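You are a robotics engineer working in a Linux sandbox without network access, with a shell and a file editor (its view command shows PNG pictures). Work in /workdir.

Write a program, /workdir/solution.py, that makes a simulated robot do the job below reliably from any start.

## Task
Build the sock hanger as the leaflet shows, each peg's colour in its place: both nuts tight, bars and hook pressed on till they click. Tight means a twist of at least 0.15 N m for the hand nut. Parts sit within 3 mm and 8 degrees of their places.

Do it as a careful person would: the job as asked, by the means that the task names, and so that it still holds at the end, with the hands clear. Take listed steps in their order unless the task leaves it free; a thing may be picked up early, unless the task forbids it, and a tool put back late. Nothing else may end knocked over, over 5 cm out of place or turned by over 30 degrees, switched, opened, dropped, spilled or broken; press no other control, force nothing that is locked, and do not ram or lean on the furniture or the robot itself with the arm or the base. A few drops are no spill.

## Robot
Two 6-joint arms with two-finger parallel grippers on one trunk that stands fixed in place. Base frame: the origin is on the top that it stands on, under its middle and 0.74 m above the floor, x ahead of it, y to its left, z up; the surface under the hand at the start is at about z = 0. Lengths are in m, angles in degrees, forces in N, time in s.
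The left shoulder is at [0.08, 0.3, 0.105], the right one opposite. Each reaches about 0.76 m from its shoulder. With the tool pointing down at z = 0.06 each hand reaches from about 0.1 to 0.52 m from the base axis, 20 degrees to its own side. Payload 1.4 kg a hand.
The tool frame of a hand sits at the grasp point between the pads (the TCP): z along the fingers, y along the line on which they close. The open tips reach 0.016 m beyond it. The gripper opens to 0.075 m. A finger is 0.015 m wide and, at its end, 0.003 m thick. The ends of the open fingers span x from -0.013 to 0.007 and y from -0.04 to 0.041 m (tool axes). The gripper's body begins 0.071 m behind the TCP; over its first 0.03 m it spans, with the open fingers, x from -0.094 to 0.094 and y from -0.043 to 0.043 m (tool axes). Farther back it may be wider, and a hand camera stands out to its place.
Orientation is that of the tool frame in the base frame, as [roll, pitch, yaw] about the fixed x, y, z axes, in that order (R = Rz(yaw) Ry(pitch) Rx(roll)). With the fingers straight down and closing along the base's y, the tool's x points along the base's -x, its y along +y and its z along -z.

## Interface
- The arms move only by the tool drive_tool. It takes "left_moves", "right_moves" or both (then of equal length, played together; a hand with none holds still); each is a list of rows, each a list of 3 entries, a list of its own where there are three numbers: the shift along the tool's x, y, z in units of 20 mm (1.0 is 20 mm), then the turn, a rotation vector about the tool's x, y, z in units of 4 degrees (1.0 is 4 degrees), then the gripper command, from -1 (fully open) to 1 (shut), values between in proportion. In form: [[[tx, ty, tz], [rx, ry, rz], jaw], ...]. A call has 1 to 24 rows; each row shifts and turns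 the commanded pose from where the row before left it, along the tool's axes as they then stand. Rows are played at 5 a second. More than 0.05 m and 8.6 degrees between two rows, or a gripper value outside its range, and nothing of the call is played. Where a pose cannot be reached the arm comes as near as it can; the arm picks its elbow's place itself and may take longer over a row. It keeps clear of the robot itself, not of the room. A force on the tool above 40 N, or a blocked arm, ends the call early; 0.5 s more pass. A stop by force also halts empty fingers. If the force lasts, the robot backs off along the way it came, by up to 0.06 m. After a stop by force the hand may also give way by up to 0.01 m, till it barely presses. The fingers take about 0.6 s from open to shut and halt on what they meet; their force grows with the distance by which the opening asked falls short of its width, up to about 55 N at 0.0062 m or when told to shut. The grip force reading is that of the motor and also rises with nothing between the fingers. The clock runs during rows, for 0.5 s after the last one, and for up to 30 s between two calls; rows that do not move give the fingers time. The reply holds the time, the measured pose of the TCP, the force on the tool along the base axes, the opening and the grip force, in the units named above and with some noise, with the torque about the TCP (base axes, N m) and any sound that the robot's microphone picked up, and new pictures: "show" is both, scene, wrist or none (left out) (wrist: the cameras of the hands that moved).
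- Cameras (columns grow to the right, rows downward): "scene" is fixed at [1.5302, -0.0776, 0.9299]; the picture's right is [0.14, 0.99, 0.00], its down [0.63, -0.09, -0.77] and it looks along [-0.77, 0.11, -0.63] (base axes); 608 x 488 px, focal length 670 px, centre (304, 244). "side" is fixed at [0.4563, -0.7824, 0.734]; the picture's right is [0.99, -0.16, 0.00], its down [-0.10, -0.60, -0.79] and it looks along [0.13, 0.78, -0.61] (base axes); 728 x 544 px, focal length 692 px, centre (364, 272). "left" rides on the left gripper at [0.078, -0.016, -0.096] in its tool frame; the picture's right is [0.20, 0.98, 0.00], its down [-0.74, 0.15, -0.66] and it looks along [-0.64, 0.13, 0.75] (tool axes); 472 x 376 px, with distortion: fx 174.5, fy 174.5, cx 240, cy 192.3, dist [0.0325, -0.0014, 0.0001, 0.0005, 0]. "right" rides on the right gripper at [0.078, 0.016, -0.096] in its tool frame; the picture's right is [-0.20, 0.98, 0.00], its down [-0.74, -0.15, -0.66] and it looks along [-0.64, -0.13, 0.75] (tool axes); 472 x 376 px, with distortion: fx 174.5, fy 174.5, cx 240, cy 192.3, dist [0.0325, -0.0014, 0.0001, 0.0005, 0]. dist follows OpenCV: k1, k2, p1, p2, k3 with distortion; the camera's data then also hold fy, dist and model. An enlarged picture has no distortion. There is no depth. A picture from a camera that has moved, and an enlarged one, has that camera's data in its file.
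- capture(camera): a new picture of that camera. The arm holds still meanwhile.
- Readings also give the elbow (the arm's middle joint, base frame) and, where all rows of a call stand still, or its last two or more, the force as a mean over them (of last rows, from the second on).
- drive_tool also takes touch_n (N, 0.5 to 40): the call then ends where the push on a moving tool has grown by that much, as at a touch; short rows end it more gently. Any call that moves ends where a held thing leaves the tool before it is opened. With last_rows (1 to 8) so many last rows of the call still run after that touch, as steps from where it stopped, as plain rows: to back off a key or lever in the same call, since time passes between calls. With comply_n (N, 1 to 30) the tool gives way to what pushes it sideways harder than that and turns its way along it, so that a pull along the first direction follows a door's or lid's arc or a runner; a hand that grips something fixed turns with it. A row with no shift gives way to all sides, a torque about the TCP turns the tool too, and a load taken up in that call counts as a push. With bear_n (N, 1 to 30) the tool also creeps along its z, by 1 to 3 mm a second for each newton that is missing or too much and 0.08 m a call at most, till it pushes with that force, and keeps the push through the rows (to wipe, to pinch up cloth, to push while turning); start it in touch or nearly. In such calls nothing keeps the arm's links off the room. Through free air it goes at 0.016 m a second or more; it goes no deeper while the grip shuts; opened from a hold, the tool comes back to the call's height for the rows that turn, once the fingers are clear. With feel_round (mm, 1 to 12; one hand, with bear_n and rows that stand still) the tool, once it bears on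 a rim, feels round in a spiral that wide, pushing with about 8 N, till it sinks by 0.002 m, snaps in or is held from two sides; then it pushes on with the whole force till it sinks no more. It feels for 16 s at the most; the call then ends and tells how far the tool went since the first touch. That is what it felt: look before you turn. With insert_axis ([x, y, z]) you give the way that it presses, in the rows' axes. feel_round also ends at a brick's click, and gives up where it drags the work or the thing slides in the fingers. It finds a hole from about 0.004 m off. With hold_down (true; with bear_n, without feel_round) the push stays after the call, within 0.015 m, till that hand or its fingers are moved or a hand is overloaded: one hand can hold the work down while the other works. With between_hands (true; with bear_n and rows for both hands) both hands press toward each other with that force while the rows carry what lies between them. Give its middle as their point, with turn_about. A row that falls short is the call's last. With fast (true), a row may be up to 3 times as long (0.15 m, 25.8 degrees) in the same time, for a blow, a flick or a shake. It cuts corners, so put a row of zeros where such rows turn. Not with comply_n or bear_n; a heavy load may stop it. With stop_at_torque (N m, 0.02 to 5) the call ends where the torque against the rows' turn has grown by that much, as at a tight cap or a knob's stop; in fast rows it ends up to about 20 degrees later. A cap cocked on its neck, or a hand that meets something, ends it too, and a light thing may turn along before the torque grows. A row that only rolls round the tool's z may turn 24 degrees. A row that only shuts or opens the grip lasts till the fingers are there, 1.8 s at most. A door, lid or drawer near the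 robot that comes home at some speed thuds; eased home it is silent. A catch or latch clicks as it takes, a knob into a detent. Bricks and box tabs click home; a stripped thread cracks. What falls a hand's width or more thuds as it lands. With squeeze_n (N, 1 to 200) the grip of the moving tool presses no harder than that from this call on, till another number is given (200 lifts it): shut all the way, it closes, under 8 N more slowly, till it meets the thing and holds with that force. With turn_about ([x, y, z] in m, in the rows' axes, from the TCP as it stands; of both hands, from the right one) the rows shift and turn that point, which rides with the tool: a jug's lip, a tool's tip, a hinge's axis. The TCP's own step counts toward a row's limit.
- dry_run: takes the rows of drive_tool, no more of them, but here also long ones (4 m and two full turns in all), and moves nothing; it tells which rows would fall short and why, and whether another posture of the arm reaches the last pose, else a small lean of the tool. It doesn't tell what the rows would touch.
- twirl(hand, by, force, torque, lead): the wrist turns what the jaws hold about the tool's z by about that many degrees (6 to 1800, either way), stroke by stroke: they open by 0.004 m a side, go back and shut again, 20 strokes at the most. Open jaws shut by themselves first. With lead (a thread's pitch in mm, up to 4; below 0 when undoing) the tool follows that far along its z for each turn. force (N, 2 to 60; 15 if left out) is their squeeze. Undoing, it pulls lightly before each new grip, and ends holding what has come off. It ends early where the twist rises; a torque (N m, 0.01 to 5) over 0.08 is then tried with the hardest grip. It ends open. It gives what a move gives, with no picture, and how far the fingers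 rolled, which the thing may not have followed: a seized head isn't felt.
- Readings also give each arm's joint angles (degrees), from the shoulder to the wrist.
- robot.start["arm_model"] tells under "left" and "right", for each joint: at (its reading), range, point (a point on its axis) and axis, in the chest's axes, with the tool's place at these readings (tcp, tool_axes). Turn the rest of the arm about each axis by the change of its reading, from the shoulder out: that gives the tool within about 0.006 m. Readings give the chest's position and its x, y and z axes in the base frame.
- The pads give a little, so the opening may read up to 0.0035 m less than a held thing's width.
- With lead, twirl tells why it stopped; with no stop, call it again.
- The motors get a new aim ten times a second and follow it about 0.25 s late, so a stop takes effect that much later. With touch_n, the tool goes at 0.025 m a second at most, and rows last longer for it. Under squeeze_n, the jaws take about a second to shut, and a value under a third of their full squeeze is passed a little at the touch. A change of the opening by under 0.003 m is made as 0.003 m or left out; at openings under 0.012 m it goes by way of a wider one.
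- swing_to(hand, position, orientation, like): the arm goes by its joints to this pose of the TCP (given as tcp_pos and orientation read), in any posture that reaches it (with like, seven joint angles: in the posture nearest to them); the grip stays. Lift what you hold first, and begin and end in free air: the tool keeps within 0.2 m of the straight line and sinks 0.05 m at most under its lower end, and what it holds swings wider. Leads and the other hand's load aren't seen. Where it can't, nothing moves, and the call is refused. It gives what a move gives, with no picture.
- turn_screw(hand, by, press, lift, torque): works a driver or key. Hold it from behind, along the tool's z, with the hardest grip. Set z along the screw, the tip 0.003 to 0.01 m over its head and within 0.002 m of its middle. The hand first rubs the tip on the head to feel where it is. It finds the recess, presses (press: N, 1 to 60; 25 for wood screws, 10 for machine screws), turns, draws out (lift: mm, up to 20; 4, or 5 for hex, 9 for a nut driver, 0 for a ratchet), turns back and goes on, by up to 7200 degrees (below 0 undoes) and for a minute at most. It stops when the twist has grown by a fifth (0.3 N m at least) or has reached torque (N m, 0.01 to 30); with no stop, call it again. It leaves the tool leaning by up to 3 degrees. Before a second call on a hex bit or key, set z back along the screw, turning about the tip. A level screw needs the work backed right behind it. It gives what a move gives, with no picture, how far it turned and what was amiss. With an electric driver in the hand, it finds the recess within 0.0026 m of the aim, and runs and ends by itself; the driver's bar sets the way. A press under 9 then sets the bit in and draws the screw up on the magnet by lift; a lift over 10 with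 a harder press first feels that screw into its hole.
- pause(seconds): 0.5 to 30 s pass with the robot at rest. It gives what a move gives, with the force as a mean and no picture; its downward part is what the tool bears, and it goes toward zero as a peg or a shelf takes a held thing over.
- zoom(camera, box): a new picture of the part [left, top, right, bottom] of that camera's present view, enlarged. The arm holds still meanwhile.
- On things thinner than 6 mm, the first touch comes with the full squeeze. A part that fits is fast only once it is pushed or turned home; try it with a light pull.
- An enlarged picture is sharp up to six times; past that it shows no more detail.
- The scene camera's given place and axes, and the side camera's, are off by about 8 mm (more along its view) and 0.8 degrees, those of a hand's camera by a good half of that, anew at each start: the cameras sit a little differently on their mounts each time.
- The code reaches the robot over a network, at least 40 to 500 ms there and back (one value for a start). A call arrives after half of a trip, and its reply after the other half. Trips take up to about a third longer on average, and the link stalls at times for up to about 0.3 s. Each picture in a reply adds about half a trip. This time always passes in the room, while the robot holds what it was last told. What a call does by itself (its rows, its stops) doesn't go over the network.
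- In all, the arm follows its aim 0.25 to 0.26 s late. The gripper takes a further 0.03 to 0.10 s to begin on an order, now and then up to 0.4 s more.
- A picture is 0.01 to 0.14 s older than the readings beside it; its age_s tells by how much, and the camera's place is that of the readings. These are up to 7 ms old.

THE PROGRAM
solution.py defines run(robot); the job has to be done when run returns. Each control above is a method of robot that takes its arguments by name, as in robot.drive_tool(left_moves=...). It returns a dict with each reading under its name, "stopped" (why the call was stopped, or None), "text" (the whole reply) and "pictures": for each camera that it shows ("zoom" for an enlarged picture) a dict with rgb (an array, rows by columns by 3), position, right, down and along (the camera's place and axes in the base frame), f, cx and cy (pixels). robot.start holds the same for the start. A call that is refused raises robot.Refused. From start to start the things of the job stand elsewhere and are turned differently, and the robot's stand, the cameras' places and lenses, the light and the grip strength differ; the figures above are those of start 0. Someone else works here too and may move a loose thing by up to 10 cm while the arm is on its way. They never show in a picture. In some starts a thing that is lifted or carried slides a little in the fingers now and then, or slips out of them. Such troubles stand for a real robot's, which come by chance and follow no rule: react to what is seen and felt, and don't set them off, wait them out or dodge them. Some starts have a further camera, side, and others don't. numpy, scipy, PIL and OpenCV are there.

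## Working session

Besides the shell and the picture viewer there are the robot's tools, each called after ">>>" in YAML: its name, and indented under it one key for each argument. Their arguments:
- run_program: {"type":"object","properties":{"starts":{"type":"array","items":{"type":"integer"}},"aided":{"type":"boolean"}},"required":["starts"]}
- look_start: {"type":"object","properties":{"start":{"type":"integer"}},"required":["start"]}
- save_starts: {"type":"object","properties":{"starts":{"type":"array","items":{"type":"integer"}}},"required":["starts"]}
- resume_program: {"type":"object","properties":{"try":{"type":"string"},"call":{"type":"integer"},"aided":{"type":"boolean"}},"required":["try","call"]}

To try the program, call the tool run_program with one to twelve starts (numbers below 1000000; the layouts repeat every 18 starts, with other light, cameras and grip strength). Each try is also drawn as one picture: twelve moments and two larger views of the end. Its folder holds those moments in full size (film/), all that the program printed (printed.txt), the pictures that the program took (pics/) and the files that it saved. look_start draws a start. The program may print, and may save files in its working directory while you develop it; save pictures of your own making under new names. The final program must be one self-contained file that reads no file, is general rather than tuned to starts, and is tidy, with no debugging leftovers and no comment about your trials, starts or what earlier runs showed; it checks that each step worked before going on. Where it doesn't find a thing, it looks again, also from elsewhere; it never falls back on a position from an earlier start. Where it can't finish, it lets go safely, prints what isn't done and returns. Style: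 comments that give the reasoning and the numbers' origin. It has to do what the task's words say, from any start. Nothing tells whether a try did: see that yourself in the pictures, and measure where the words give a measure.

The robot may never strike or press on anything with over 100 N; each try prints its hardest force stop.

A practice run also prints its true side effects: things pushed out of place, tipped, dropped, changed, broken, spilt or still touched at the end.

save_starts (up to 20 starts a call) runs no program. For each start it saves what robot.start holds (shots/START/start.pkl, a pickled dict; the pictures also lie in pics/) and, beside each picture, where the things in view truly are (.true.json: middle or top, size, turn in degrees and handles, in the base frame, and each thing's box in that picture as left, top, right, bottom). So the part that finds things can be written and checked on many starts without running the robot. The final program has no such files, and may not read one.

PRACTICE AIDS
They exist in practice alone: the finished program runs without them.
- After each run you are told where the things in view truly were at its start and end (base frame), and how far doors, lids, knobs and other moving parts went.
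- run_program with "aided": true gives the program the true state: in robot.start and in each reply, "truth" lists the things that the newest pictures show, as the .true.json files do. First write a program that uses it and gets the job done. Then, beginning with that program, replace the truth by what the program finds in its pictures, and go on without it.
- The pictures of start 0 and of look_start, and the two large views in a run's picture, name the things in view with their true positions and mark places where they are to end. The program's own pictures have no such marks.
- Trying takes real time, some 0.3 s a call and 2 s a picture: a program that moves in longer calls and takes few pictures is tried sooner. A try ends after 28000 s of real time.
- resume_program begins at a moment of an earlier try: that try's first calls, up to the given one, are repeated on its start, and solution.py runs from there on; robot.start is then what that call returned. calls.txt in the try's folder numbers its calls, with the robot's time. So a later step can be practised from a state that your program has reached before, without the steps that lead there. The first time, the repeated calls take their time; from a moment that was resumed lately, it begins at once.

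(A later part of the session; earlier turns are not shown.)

View /workdir/view/a.png

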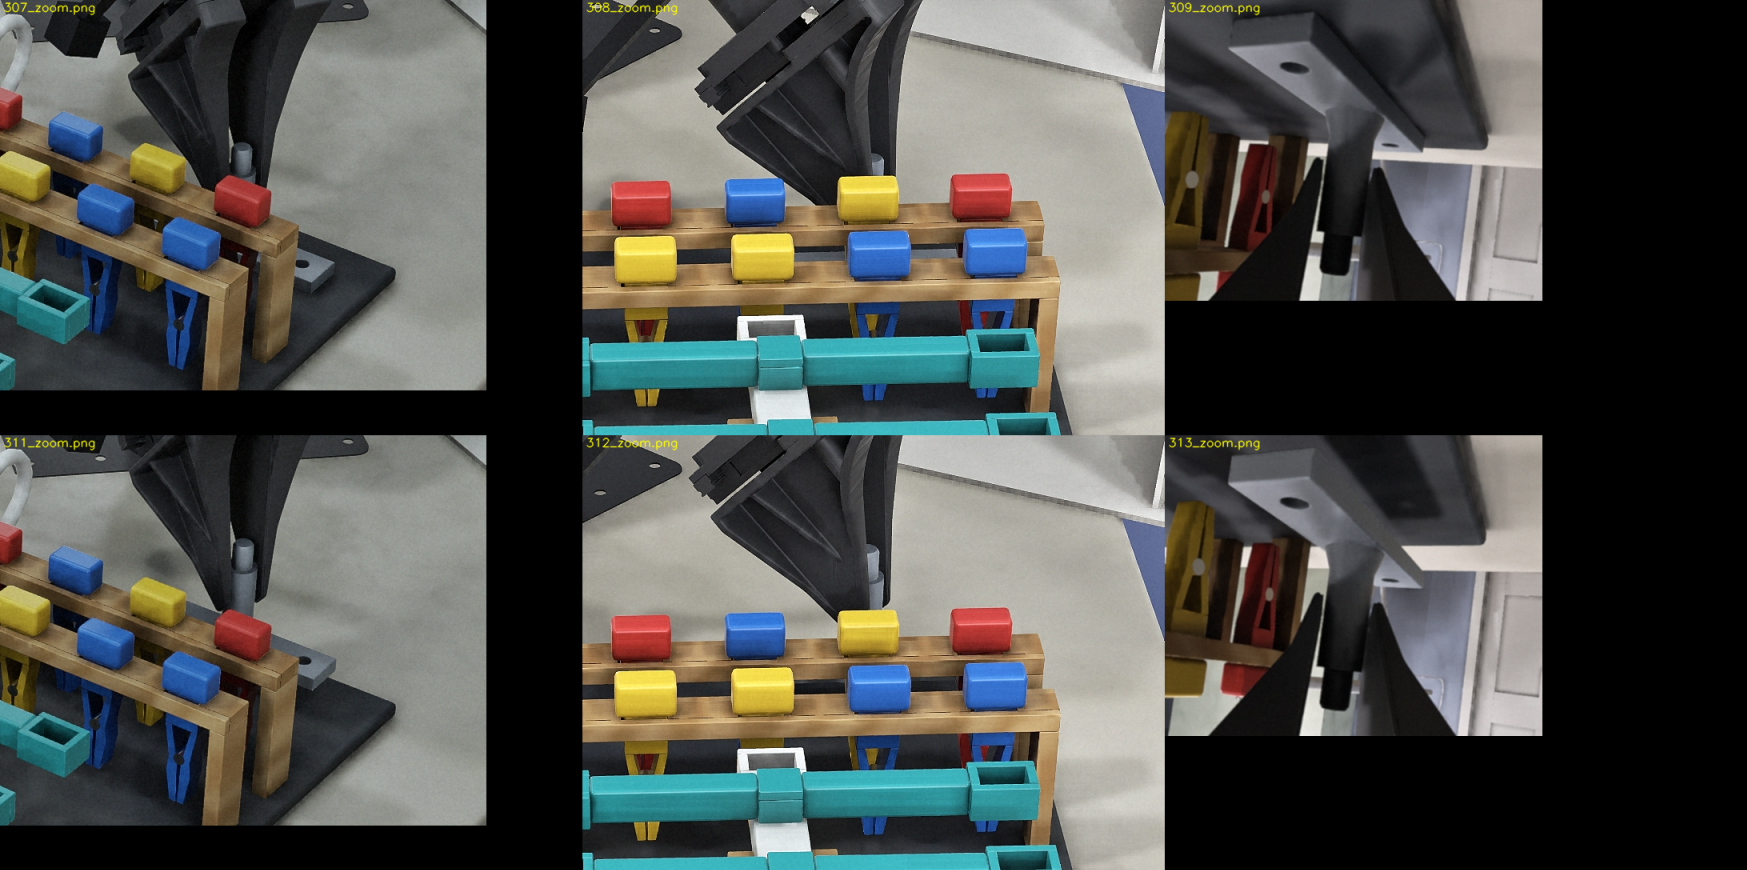

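```bash
cd /workdir && wc -l src/*.py dev/*.py
```

```text
    90 src/10_math.py
   133 src/20_shape.py
   290 src/30_vision.py
    91 src/40_kinematics.py
   130 src/50_things.py
   270 src/60_arm.py
   160 src/70_cell.py
   246 src/80_handling.py
    30 dev/an17.py
    11 dev/an5.py
    79 dev/ba.py
    12 dev/ba0.py
    14 dev/ba2.py
    36 dev/e10.py
    36 dev/e11.py
    10 dev/e12.py
    21 dev/e13.py
    14 dev/e14.py
    19 dev/e15.py
    24 dev/e16.py
    16 dev/e17.py
    15 dev/e18.py
     9 dev/e19.py
    23 dev/e2.py
    42 dev/e3.py
     8 dev/e4.py
    35 dev/e5.py
    16 dev/e6.py
    21 dev/e7.py
    50 dev/e8.py
    18 dev/e9.py
    24 dev/env.py
    47 dev/explib.py
    38 dev/feas.py
    24 dev/fing0.py
    49 dev/fing1.py
    34 dev/gba.py
   116 dev/hooks.py
    12 dev/jlog.py
    43 dev/kin0.py
    30 dev/leaf.py
    25 dev/leaf2.py
    36 dev/lg.py
    58 dev/mock.py
    68 dev/model.py
    15 dev/montage.py
    30 dev/sim.py
    24 dev/t1.py
    30 dev/t2.py
    11 dev/tri.py
    51 dev/xlib.py
  2734 total
```

```bash
cd /workdir && cat src/10_math.py src/20_shape.py src/50_things.py
```

```text
import math

import cv2
import numpy as np
from scipy.linalg import block_diag
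from scipy.spatial.transform import Rotation

MM = 0.001
DEG = math.pi / 180
UP = np.array([0.0, 0.0, 1.0])


# ---------------------------------------------------------------- poses

def pose(rot=None, pos=None):
    out = np.eye(4)
    if rot is not None:
        out[:3, :3] = rot
    if pos is not None:
        out[:3, 3] = pos
    return out


def shift(x=0.0, y=0.0, z=0.0):
    return pose(pos=(x, y, z))


def inv(T):
    return pose(T[:3, :3].T, -T[:3, :3].T @ T[:3, 3])


def apply(T, points):
    return np.asarray(points, float) @ T[:3, :3].T + T[:3, 3]


def rot_exp(vector):
    return cv2.Rodrigues(np.asarray(vector, float))[0]


def rot_log(rot):
    return Rotation.from_matrix(rot).as_rotvec()


def rot_x(angle):
    return rot_exp((angle, 0, 0))


def rot_y(angle):
    return rot_exp((0, angle, 0))


def rot_z(angle):
    return rot_exp((0, 0, angle))


def step_pose(T, step):
    """T shifted by step[:3] and turned by step[3:], both along its own axes."""
    return T @ pose(rot_exp(step[3:]), step[:3])


def pose_step(A, B):
    """The step that step_pose needs to get from A to B."""
    D = inv(A) @ B
    return np.r_[D[:3, 3], rot_log(D[:3, :3])]


def blend(A, B, part):
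    return step_pose(A, part * pose_step(A, B))


def yaw_of(T):
    return math.atan2(T[1, 0], T[0, 0])


def lean_of(T):
    return math.acos(min(1.0, T[2, 2]))


def wrap(angle, period=2 * math.pi):
    return (angle + period / 2) % period - period / 2


def unit(vectors):
    return vectors / np.maximum(np.linalg.norm(vectors, axis=-1, keepdims=True), 1e-12)


def spread(shift_mm, turn_deg):
    """Covariance of a pose from standard deviations (one number, or one per axis)."""
    return np.diag(np.r_[np.broadcast_to(shift_mm, 3) * MM, np.broadcast_to(turn_deg, 3) * DEG] ** 2)


# ---------------------------------------------------------------- shapes

# Surface colours as the cameras show them in even light (RGB).
PAINT = {'mat': (68, 68, 76), 'table': (195, 192, 184), 'white': (215, 215, 218),
         'teal': (45, 145, 145), 'wood': (165, 122, 72), 'orange': (210, 112, 40),
         'brass': (170, 135, 40), 'grey': (120, 125, 138), 'blue': (40, 95, 190),
         'yellow': (195, 168, 40), 'red': (180, 42, 46), 'black': (26, 26, 27),
         'steel': (105, 105, 108), 'hole': (35, 25, 20), 'paper': (205, 203, 200),
         'clear': (0, 0, 0)}  # clear things are in the arms' way, but hide nothing
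PAINTS = list(PAINT)


class Solid:
    """A convex piece between two like polygons, with its edges rounded by `r`.
    `lines` says which edges are looked for in pictures: all, the outline or none."""

    def __init__(self, low, high, paint, r=0.0, lines='all'):
        low, high = np.asarray(low, float), np.asarray(high, float)
        n, nxt = len(low), np.roll(np.arange(len(low)), -1)
        self.corners = np.r_[low, high]
        middle = self.corners.mean(0)
        normals = unit(np.r_[np.cross(high[nxt] - low, high - low[nxt]),
                             [np.cross(ring - middle, ring[nxt] - middle).sum(0) for ring in (low, high)]])
        centres = np.r_[(low + low[nxt] + high + high[nxt]) / 4, [low.mean(0), high.mean(0)]]
        normals *= np.sign(np.sum(normals * (centres - middle), 1))[:, None]
        self.planes = np.c_[normals, (self.corners @ normals.T).max(0) + r]
        sides = normals[:n]
        self.a, self.b = np.r_[low, high, low[nxt]], np.r_[low[nxt], high[nxt], high[nxt]]
        self.n1 = np.r_[sides, sides, sides]
        self.n2 = np.r_[np.tile(normals[n], (n, 1)), np.tile(normals[n + 1], (n, 1)), sides[nxt]]
        self.ball = np.r_[middle, np.linalg.norm(self.corners - middle, axis=1).max() + r]
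        self.paint, self.r, self.lines = PAINTS.index(paint), r, lines


def oblong(x, y, z):
    return [(x[0], y[0], z), (x[1], y[0], z), (x[1], y[1], z), (x[0], y[1], z)]


def about(middle, width):
    return middle - width / 2, middle + width / 2


def box(x, y, z, paint, r=0.0, lines='all'):
    """A box over the given ranges (mm)."""
    x, y, z = (np.array([min(span) + r, max(span) - r]) * MM for span in (x, y, z))
    return Solid(oblong(x, y, z[0]), oblong(x, y, z[1]), paint, r * MM, lines)


def taper(x0, y0, z0, x1, y1, z1, paint, lines='all'):
    """A piece that runs from one oblong to another (mm)."""
    return Solid(np.array(oblong(x0, y0, z0)) * MM, np.array(oblong(x1, y1, z1)) * MM, paint, 0.0, lines)


def rod(a, b, radius, paint, end_radius=None, sides=20, lines='all'):
    """A round piece from point a to point b (mm)."""
    a, b = np.array(a, float), np.array(b, float)
    axis = unit(b - a)
    e1 = unit(np.cross(axis, (0.0, 1.0, 0.0) if abs(axis[1]) < 0.9 else (1.0, 0.0, 0.0)))
    angles = np.arange(sides) * 2 * math.pi / sides
    ring = np.outer(np.cos(angles), e1) + np.outer(np.sin(angles), np.cross(axis, e1))
    ring *= 2 / (1 + math.cos(math.pi / sides))
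    return Solid((a + radius * ring) * MM, (b + (end_radius or radius) * ring) * MM, paint, 0.0, lines)


class Shape:
    """Solids gathered into arrays, for casting rays, measuring gaps and drawing edges."""

    def __init__(self, solids):
        self.solids = solids
        most = max(len(s.planes) for s in solids)
        self.planes = np.array([s.planes[np.arange(most) % len(s.planes)] for s in solids])
        self.balls = np.array([s.ball for s in solids])
        self.paints = np.array([s.paint for s in solids])
        self.a, self.b, self.n1, self.n2 = (np.concatenate([getattr(s, key) for s in solids])
                                            for key in ('a', 'b', 'n1', 'n2'))
        self.owner = np.concatenate([np.full(len(s.a), i) for i, s in enumerate(solids)])
        self.r = np.array([s.r for s in solids])[self.owner]
        lines = np.array([s.lines for s in solids])[self.owner]
        self.drawn = lines != 'none'
        self.sharp = (lines == 'all') & (np.sum(self.n1 * self.n2, 1) < math.cos(35 * DEG))
        self.corners = np.concatenate([s.corners for s in solids])
        self.low, self.high = self.corners.min(0) - self.r.max(), self.corners.max(0) + self.r.max()
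        self.middle, self.radius = (self.low + self.high) / 2, np.linalg.norm(self.high - self.low) / 2

    def cast(self, origin, rays, skip=None):
        """Distance to, and paint of, the first solid on each unit ray (inf and -1 for none)."""
        to_ball = self.balls[:, :3] - origin
        along = rays @ to_ball.T
        near = (np.sum(to_ball ** 2, 1) - along ** 2 < self.balls[:, 3] ** 2) & (along > -self.balls[:, 3])
        near &= self.paints != PAINTS.index('clear')
        if skip is not None:
            near[np.arange(len(rays)), skip] = False
        ray, solid = np.nonzero(near)
        room = (self.planes[:, :, 3] - self.planes[:, :, :3] @ origin)[solid]
        rate = np.einsum('kpi,ki->kp', self.planes[solid, :, :3], rays[ray])
        at = room / np.where(np.abs(rate) < 1e-9, 1e-9, rate)
        enter = np.where(rate <= -1e-9, at, -np.inf).max(1)
        hit = (enter < np.where(rate > -1e-9, at, np.inf).min(1)) & (enter > 0)
        order = np.argsort(-enter[hit])
        distance, paint = np.full(len(rays), np.inf), np.full(len(rays), -1)
        distance[ray[hit][order]] = enter[hit][order]
        paint[ray[hit][order]] = self.paints[solid[hit][order]]
        return distance, paint

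    def gap(self, points, reach=0.05):
        """Distance of each point from the shape, somewhat short near corners; `reach` at most."""
        flat = points.reshape(-1, 3)
        out = np.full(len(flat), reach)
        close = np.nonzero(np.all((flat > self.low - reach) & (flat < self.high + reach), 1))[0]
        flat = flat[close].T
        for solid in self.solids if len(close) else ():
            out[close] = np.minimum(out[close], (solid.planes[:, :3] @ flat - solid.planes[:, 3:]).max(0))
        return out.reshape(points.shape[:-1])

    def skin(self, spacing):
        """Points on the surface, about `spacing` apart, the corners among them."""
        points = []
        for solid in self.solids:
            low, high = np.split(solid.corners, 2)
            count = int(np.linalg.norm(high - low, axis=1).max() / spacing) + 2
            rings = [low + t * (high - low) for t in np.linspace(0, 1, count)]
            for cap in (low, high):
                count = int(np.linalg.norm(cap - cap.mean(0), axis=1).max() / spacing) + 2
                rings += [cap.mean(0) + t * (cap - cap.mean(0)) for t in np.linspace(0, 1, count)[:-1]]
            for ring in rings:
                for a, b in zip(ring, np.roll(ring, 1, 0)):
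                    points.append(np.linspace(a, b, int(np.linalg.norm(b - a) / spacing) + 1, endpoint=False))
        points = np.concatenate(points)
        points = points[np.argsort(-np.linalg.norm(points - self.middle, axis=1))]
        points = points[self.gap(points) > -self.r.max() - 0.5 * MM]
        return points[np.unique(np.floor(points / (0.8 * spacing)), axis=0, return_index=True)[1]]



# ---------------------------------------------------------------- the things and the hand

# All sizes are in mm, measured on enlarged pictures. In the frames of the tray (the mat with
# its wooden holders) and of the spine, x runs along the spine, from the racks to the rails.
SPINE_TOP, MAT_TOP, RACK_TOP, RAIL_TOP = 88, 8, 76, 20
TENONS, STUD, SPINE_EYE, BAR_EYE, BEAM = (80, 135), 38, 170.1, 81.8, 14
TENON_HEIGHT, STUD_HEIGHT, PLATE, COLUMN_TOP, POST_TOP = 10, 24, 7, 46, 59
PEG_LENGTH, PEG_HEAD, NUT_HEIGHT = 58, 15, 22
RACK_ROWS, RACK_PITCH = (-228, -272), 46


def eye(x, y, z, wall, paint):
    return [box(x, (y[0], y[0] + wall), z, paint, 0.7), box(x, (y[1] - wall, y[1]), z, paint, 0.7),
            box((x[0], x[0] + wall), y, z, paint, 0.7), box((x[1] - wall, x[1]), y, z, paint, 0.7)]


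def hole(x, z, radius):
    return rod((x, 0, z - 0.1), (x, 0, z + 0.02), radius, 'hole', lines='outline')


def tray_shape():
    solids = [box(about(0, 740), about(0, 255), (-3, MAT_TOP), 'mat', 3.5),
              box(about(0, 860), (-330, 190), (-5, 0), 'table', lines='none')]
    for side in (-1, 1):
        block = about(side * 107.5, 16.2)
        solids += [box(block, about(0, 40.2), (MAT_TOP, SPINE_TOP - BEAM), 'wood', 0.5),
                   box(block, (10.35, 20.1), (71, 84), 'wood', 0.5), box(block, (-20.1, -10.35), (71, 84), 'wood', 0.5),
                   box((211.7, 358), about(side * 45, 10.6), (MAT_TOP, RAIL_TOP), 'wood', 0.5)]
        solids += [box(about(x, 20), (side * 118, side * 109.8), (MAT_TOP, 74), 'wood', 0.5) for x in RACK_ROWS]
    return Shape(solids + [box(about(x, 20.2), about(0, 236), (68, RACK_TOP), 'wood', 0.5) for x in RACK_ROWS])


def spine_shape():
    solids = [box(about(0, 323), about(0, 20.6), (-BEAM, 0), 'white', 1.9)]
    for side in (-1, 1):
        solids += eye(about(side * SPINE_EYE, 19.4), about(0, 25.4), (-BEAM, 0), 3.7, 'white')
        x = side * STUD
        solids += [rod((x, 0, 0), (x, 0, 22.2), 2.9, 'brass'), rod((x, 0, 22.2), (x, 0, STUD_HEIGHT), 2.9, 'brass', 2)]
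        for x in side * np.array(TENONS):
            solids += [box(about(x, 8), about(0, 8), (-1, 8), 'white', lines='outline'),
                       taper(about(x, 8), about(0, 8), 8, about(x, 6.3), about(0, 6.3), TENON_HEIGHT, 'white')]
    return Shape(solids)


def bar_shape():
    solids = [box(about(0, 12.9), about(0, 140), (0, BEAM), 'teal', 1.6),
              box(about(0, 17), about(0, 16.3), (0, BEAM), 'teal', 0.7)]
    for side in (-1, 1):
        solids += eye(about(0, 19.7), about(side * BAR_EYE, 25.7), (0, BEAM), 4, 'teal')
    return Shape(solids)


def peg_shape(paint):
    widths = [(17.3, 0), (17.3, 16.7), (11.4, 34.8), (13.15, 42.2), (7.65, PEG_LENGTH)]
    return Shape([box(about(0, 13.7), about(0, 23.6), (0, PEG_HEAD), paint, 1.8)] +
                 [taper(about(0, 10.3), about(0, w0), -z0, about(0, 10.3), about(0, w1), -z1, paint)
                  for (w0, z0), (w1, z1) in zip(widths, widths[1:])])


def nut_shape():
    return Shape([rod((0, 0, 0), (0, 0, 7), 7.1, 'steel'), rod((0, 0, 7), (0, 0, 21), 11, 'orange', sides=24),
                  rod((0, 0, 21), (0, 0, NUT_HEIGHT), 11, 'orange', 10.2, sides=24), hole(0, NUT_HEIGHT, 3)])


def post_shape():
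    return Shape([box(about(0, 100), about(0, 22.2), (0, PLATE), 'grey', 0.5),
                  rod((0, 0, PLATE), (0, 0, COLUMN_TOP), 7.5, 'grey'), rod((0, 0, COLUMN_TOP), (0, 0, 57.5), 5, 'grey'),
                  rod((0, 0, 57.5), (0, 0, POST_TOP), 5, 'grey', 4.1), hole(-STUD, PLATE, 3.4), hole(STUD, PLATE, 3.4)])


def hook_shape():
    bend = [(19.2 * math.cos(a), 0, 58.4 + 19.2 * math.sin(a)) for a in np.linspace(239.5, -21, 11) * DEG]
    wire = [(0, 0, 20.5), (0, 0, 33.2)] + bend
    return Shape([rod((0, 0, 0), (0, 0, 20.5), 11, 'white')] +
                 [rod(a, b, 4, 'white', sides=12, lines='outline') for a, b in zip(wire, wire[1:])])


# The leaflet's frame lies under the middle of its front edge, with y to the reader.
LEAFLET_WIDTH, LEAFLET_SLOPE, LEAFLET_DEPTH, BOARD = 423, 301, 191, 3
LEAFLET_BOARD = pose(rot_x(30 * DEG), (0, 0, 4 * MM))


def leaflet_shape():
    board = box(about(0, LEAFLET_WIDTH), (-BOARD, 0), (0, LEAFLET_SLOPE), 'paper')
    return Shape([Solid(*np.split(apply(LEAFLET_BOARD, board.corners), 2), 'paper', lines='outline'),
                  box(about(0, 420), (-LEAFLET_DEPTH, -3), (0, 4), 'paper', lines='outline'),
                  *(taper(about(x, 3), (-182, -4), 4, about(x, 3), about(-117, 3), 196, 'paper', 'none') for x in (-130, 130))])


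SHAPES = {'tray': tray_shape(), 'spine': spine_shape(), 'bar': bar_shape(), 'nut': nut_shape(),
          'post': post_shape(), 'hook': hook_shape(), 'leaflet': leaflet_shape(),
          **{paint: peg_shape(paint) for paint in ('blue', 'yellow', 'red')}}
SKINS = {name: shape.skin(0.03 if name == 'leaflet' else 0.008) for name, shape in SHAPES.items() if name != 'tray'}

# Sections of a finger along the tool's z: z, both ends in x, inner and outer face from the pad.
FINGER = [(13, -5.2, 6, 0.1, 2.1), (11, -7.3, 6.4, 0.2, 2.4), (-3, -19.8, 6.4, 0.4, 4.6),
          (-17, -32.5, 6.6, 1.2, 7.7), (-31, -44.5, 6.5, 2, 13.9), (-45, -61.6, 7, 3.3, 19.6),
          (-58, -95, 5, 4, 28), (-69, -95, 5, 4, 28)]
TIP, FULL_OPENING = 16, 75 * MM  # the tips touch things a little beyond where they are seen to end


def finger_shape(side):
    rings = [np.array(oblong((x0, x1), (side * y0, side * y1), z)) * MM for z, x0, x1, y0, y1 in FINGER]
    return Shape([Solid(a, b, 'black', lines='outline' if b[0, 2] > -50 * MM else 'none')
                  for a, b in zip(rings, rings[1:])])


def palm_shape(mount):
    """The gripper's body, and the camera on its stalk: a 20 mm cube just behind the lens."""
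    cube = box(about(0, 21), about(0, 21), about(-15.5, 21), 'black').corners
    return Shape([box((-95, 7), about(0, 90), (-88, -67), 'black', lines='none'),
                  rod((-44, 0, -88), (-44, 0, -195), 28.2, 'black', lines='outline'),
                  rod((-20, 0, -116), apply(mount, cube.mean(0)) / MM, 6, 'black', sides=4, lines='none'),
                  Solid(*np.split(apply(mount, cube), 2), 'black', lines='none')])


FINGER_SHAPES = {side: finger_shape(side) for side in (-1, 1)}
FINGER_SKINS = {side: np.r_[FINGER_SHAPES[side].skin(11 * MM),
                            np.array([(x, side * y, TIP) for x in (-5, 6) for y in (0, 3)]) * MM] for side in (-1, 1)}

# The arm's three links and its foot as round bars, and the post between the arms.
LINK_RADIUS = 0.046
LINK_SHAPES = [Shape([rod((0, 0, -30), (0, 0, length / MM + 30), LINK_RADIUS / MM, 'white', sides=8, lines='none')])
               for length in (UPPER_ARM, FOREARM, WRIST)]
FOOT_SHAPE = Shape([rod((0, 0, -105), (0, 0, 0), 42, 'black', sides=8, lines='none'),
                    box(about(0, 76), about(0, 204), (-105, -35), 'clear', lines='none')])
TRUNK_SHAPE = Shape([rod((0, 0, z0), (0, 0, z1), r0, 'black', r1, sides=12, lines='none')
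                     for z0, z1, r0, r1 in ((0, 50, 51, 51), (50, 115, 46, 27), (115, 900, 22, 22))])
```

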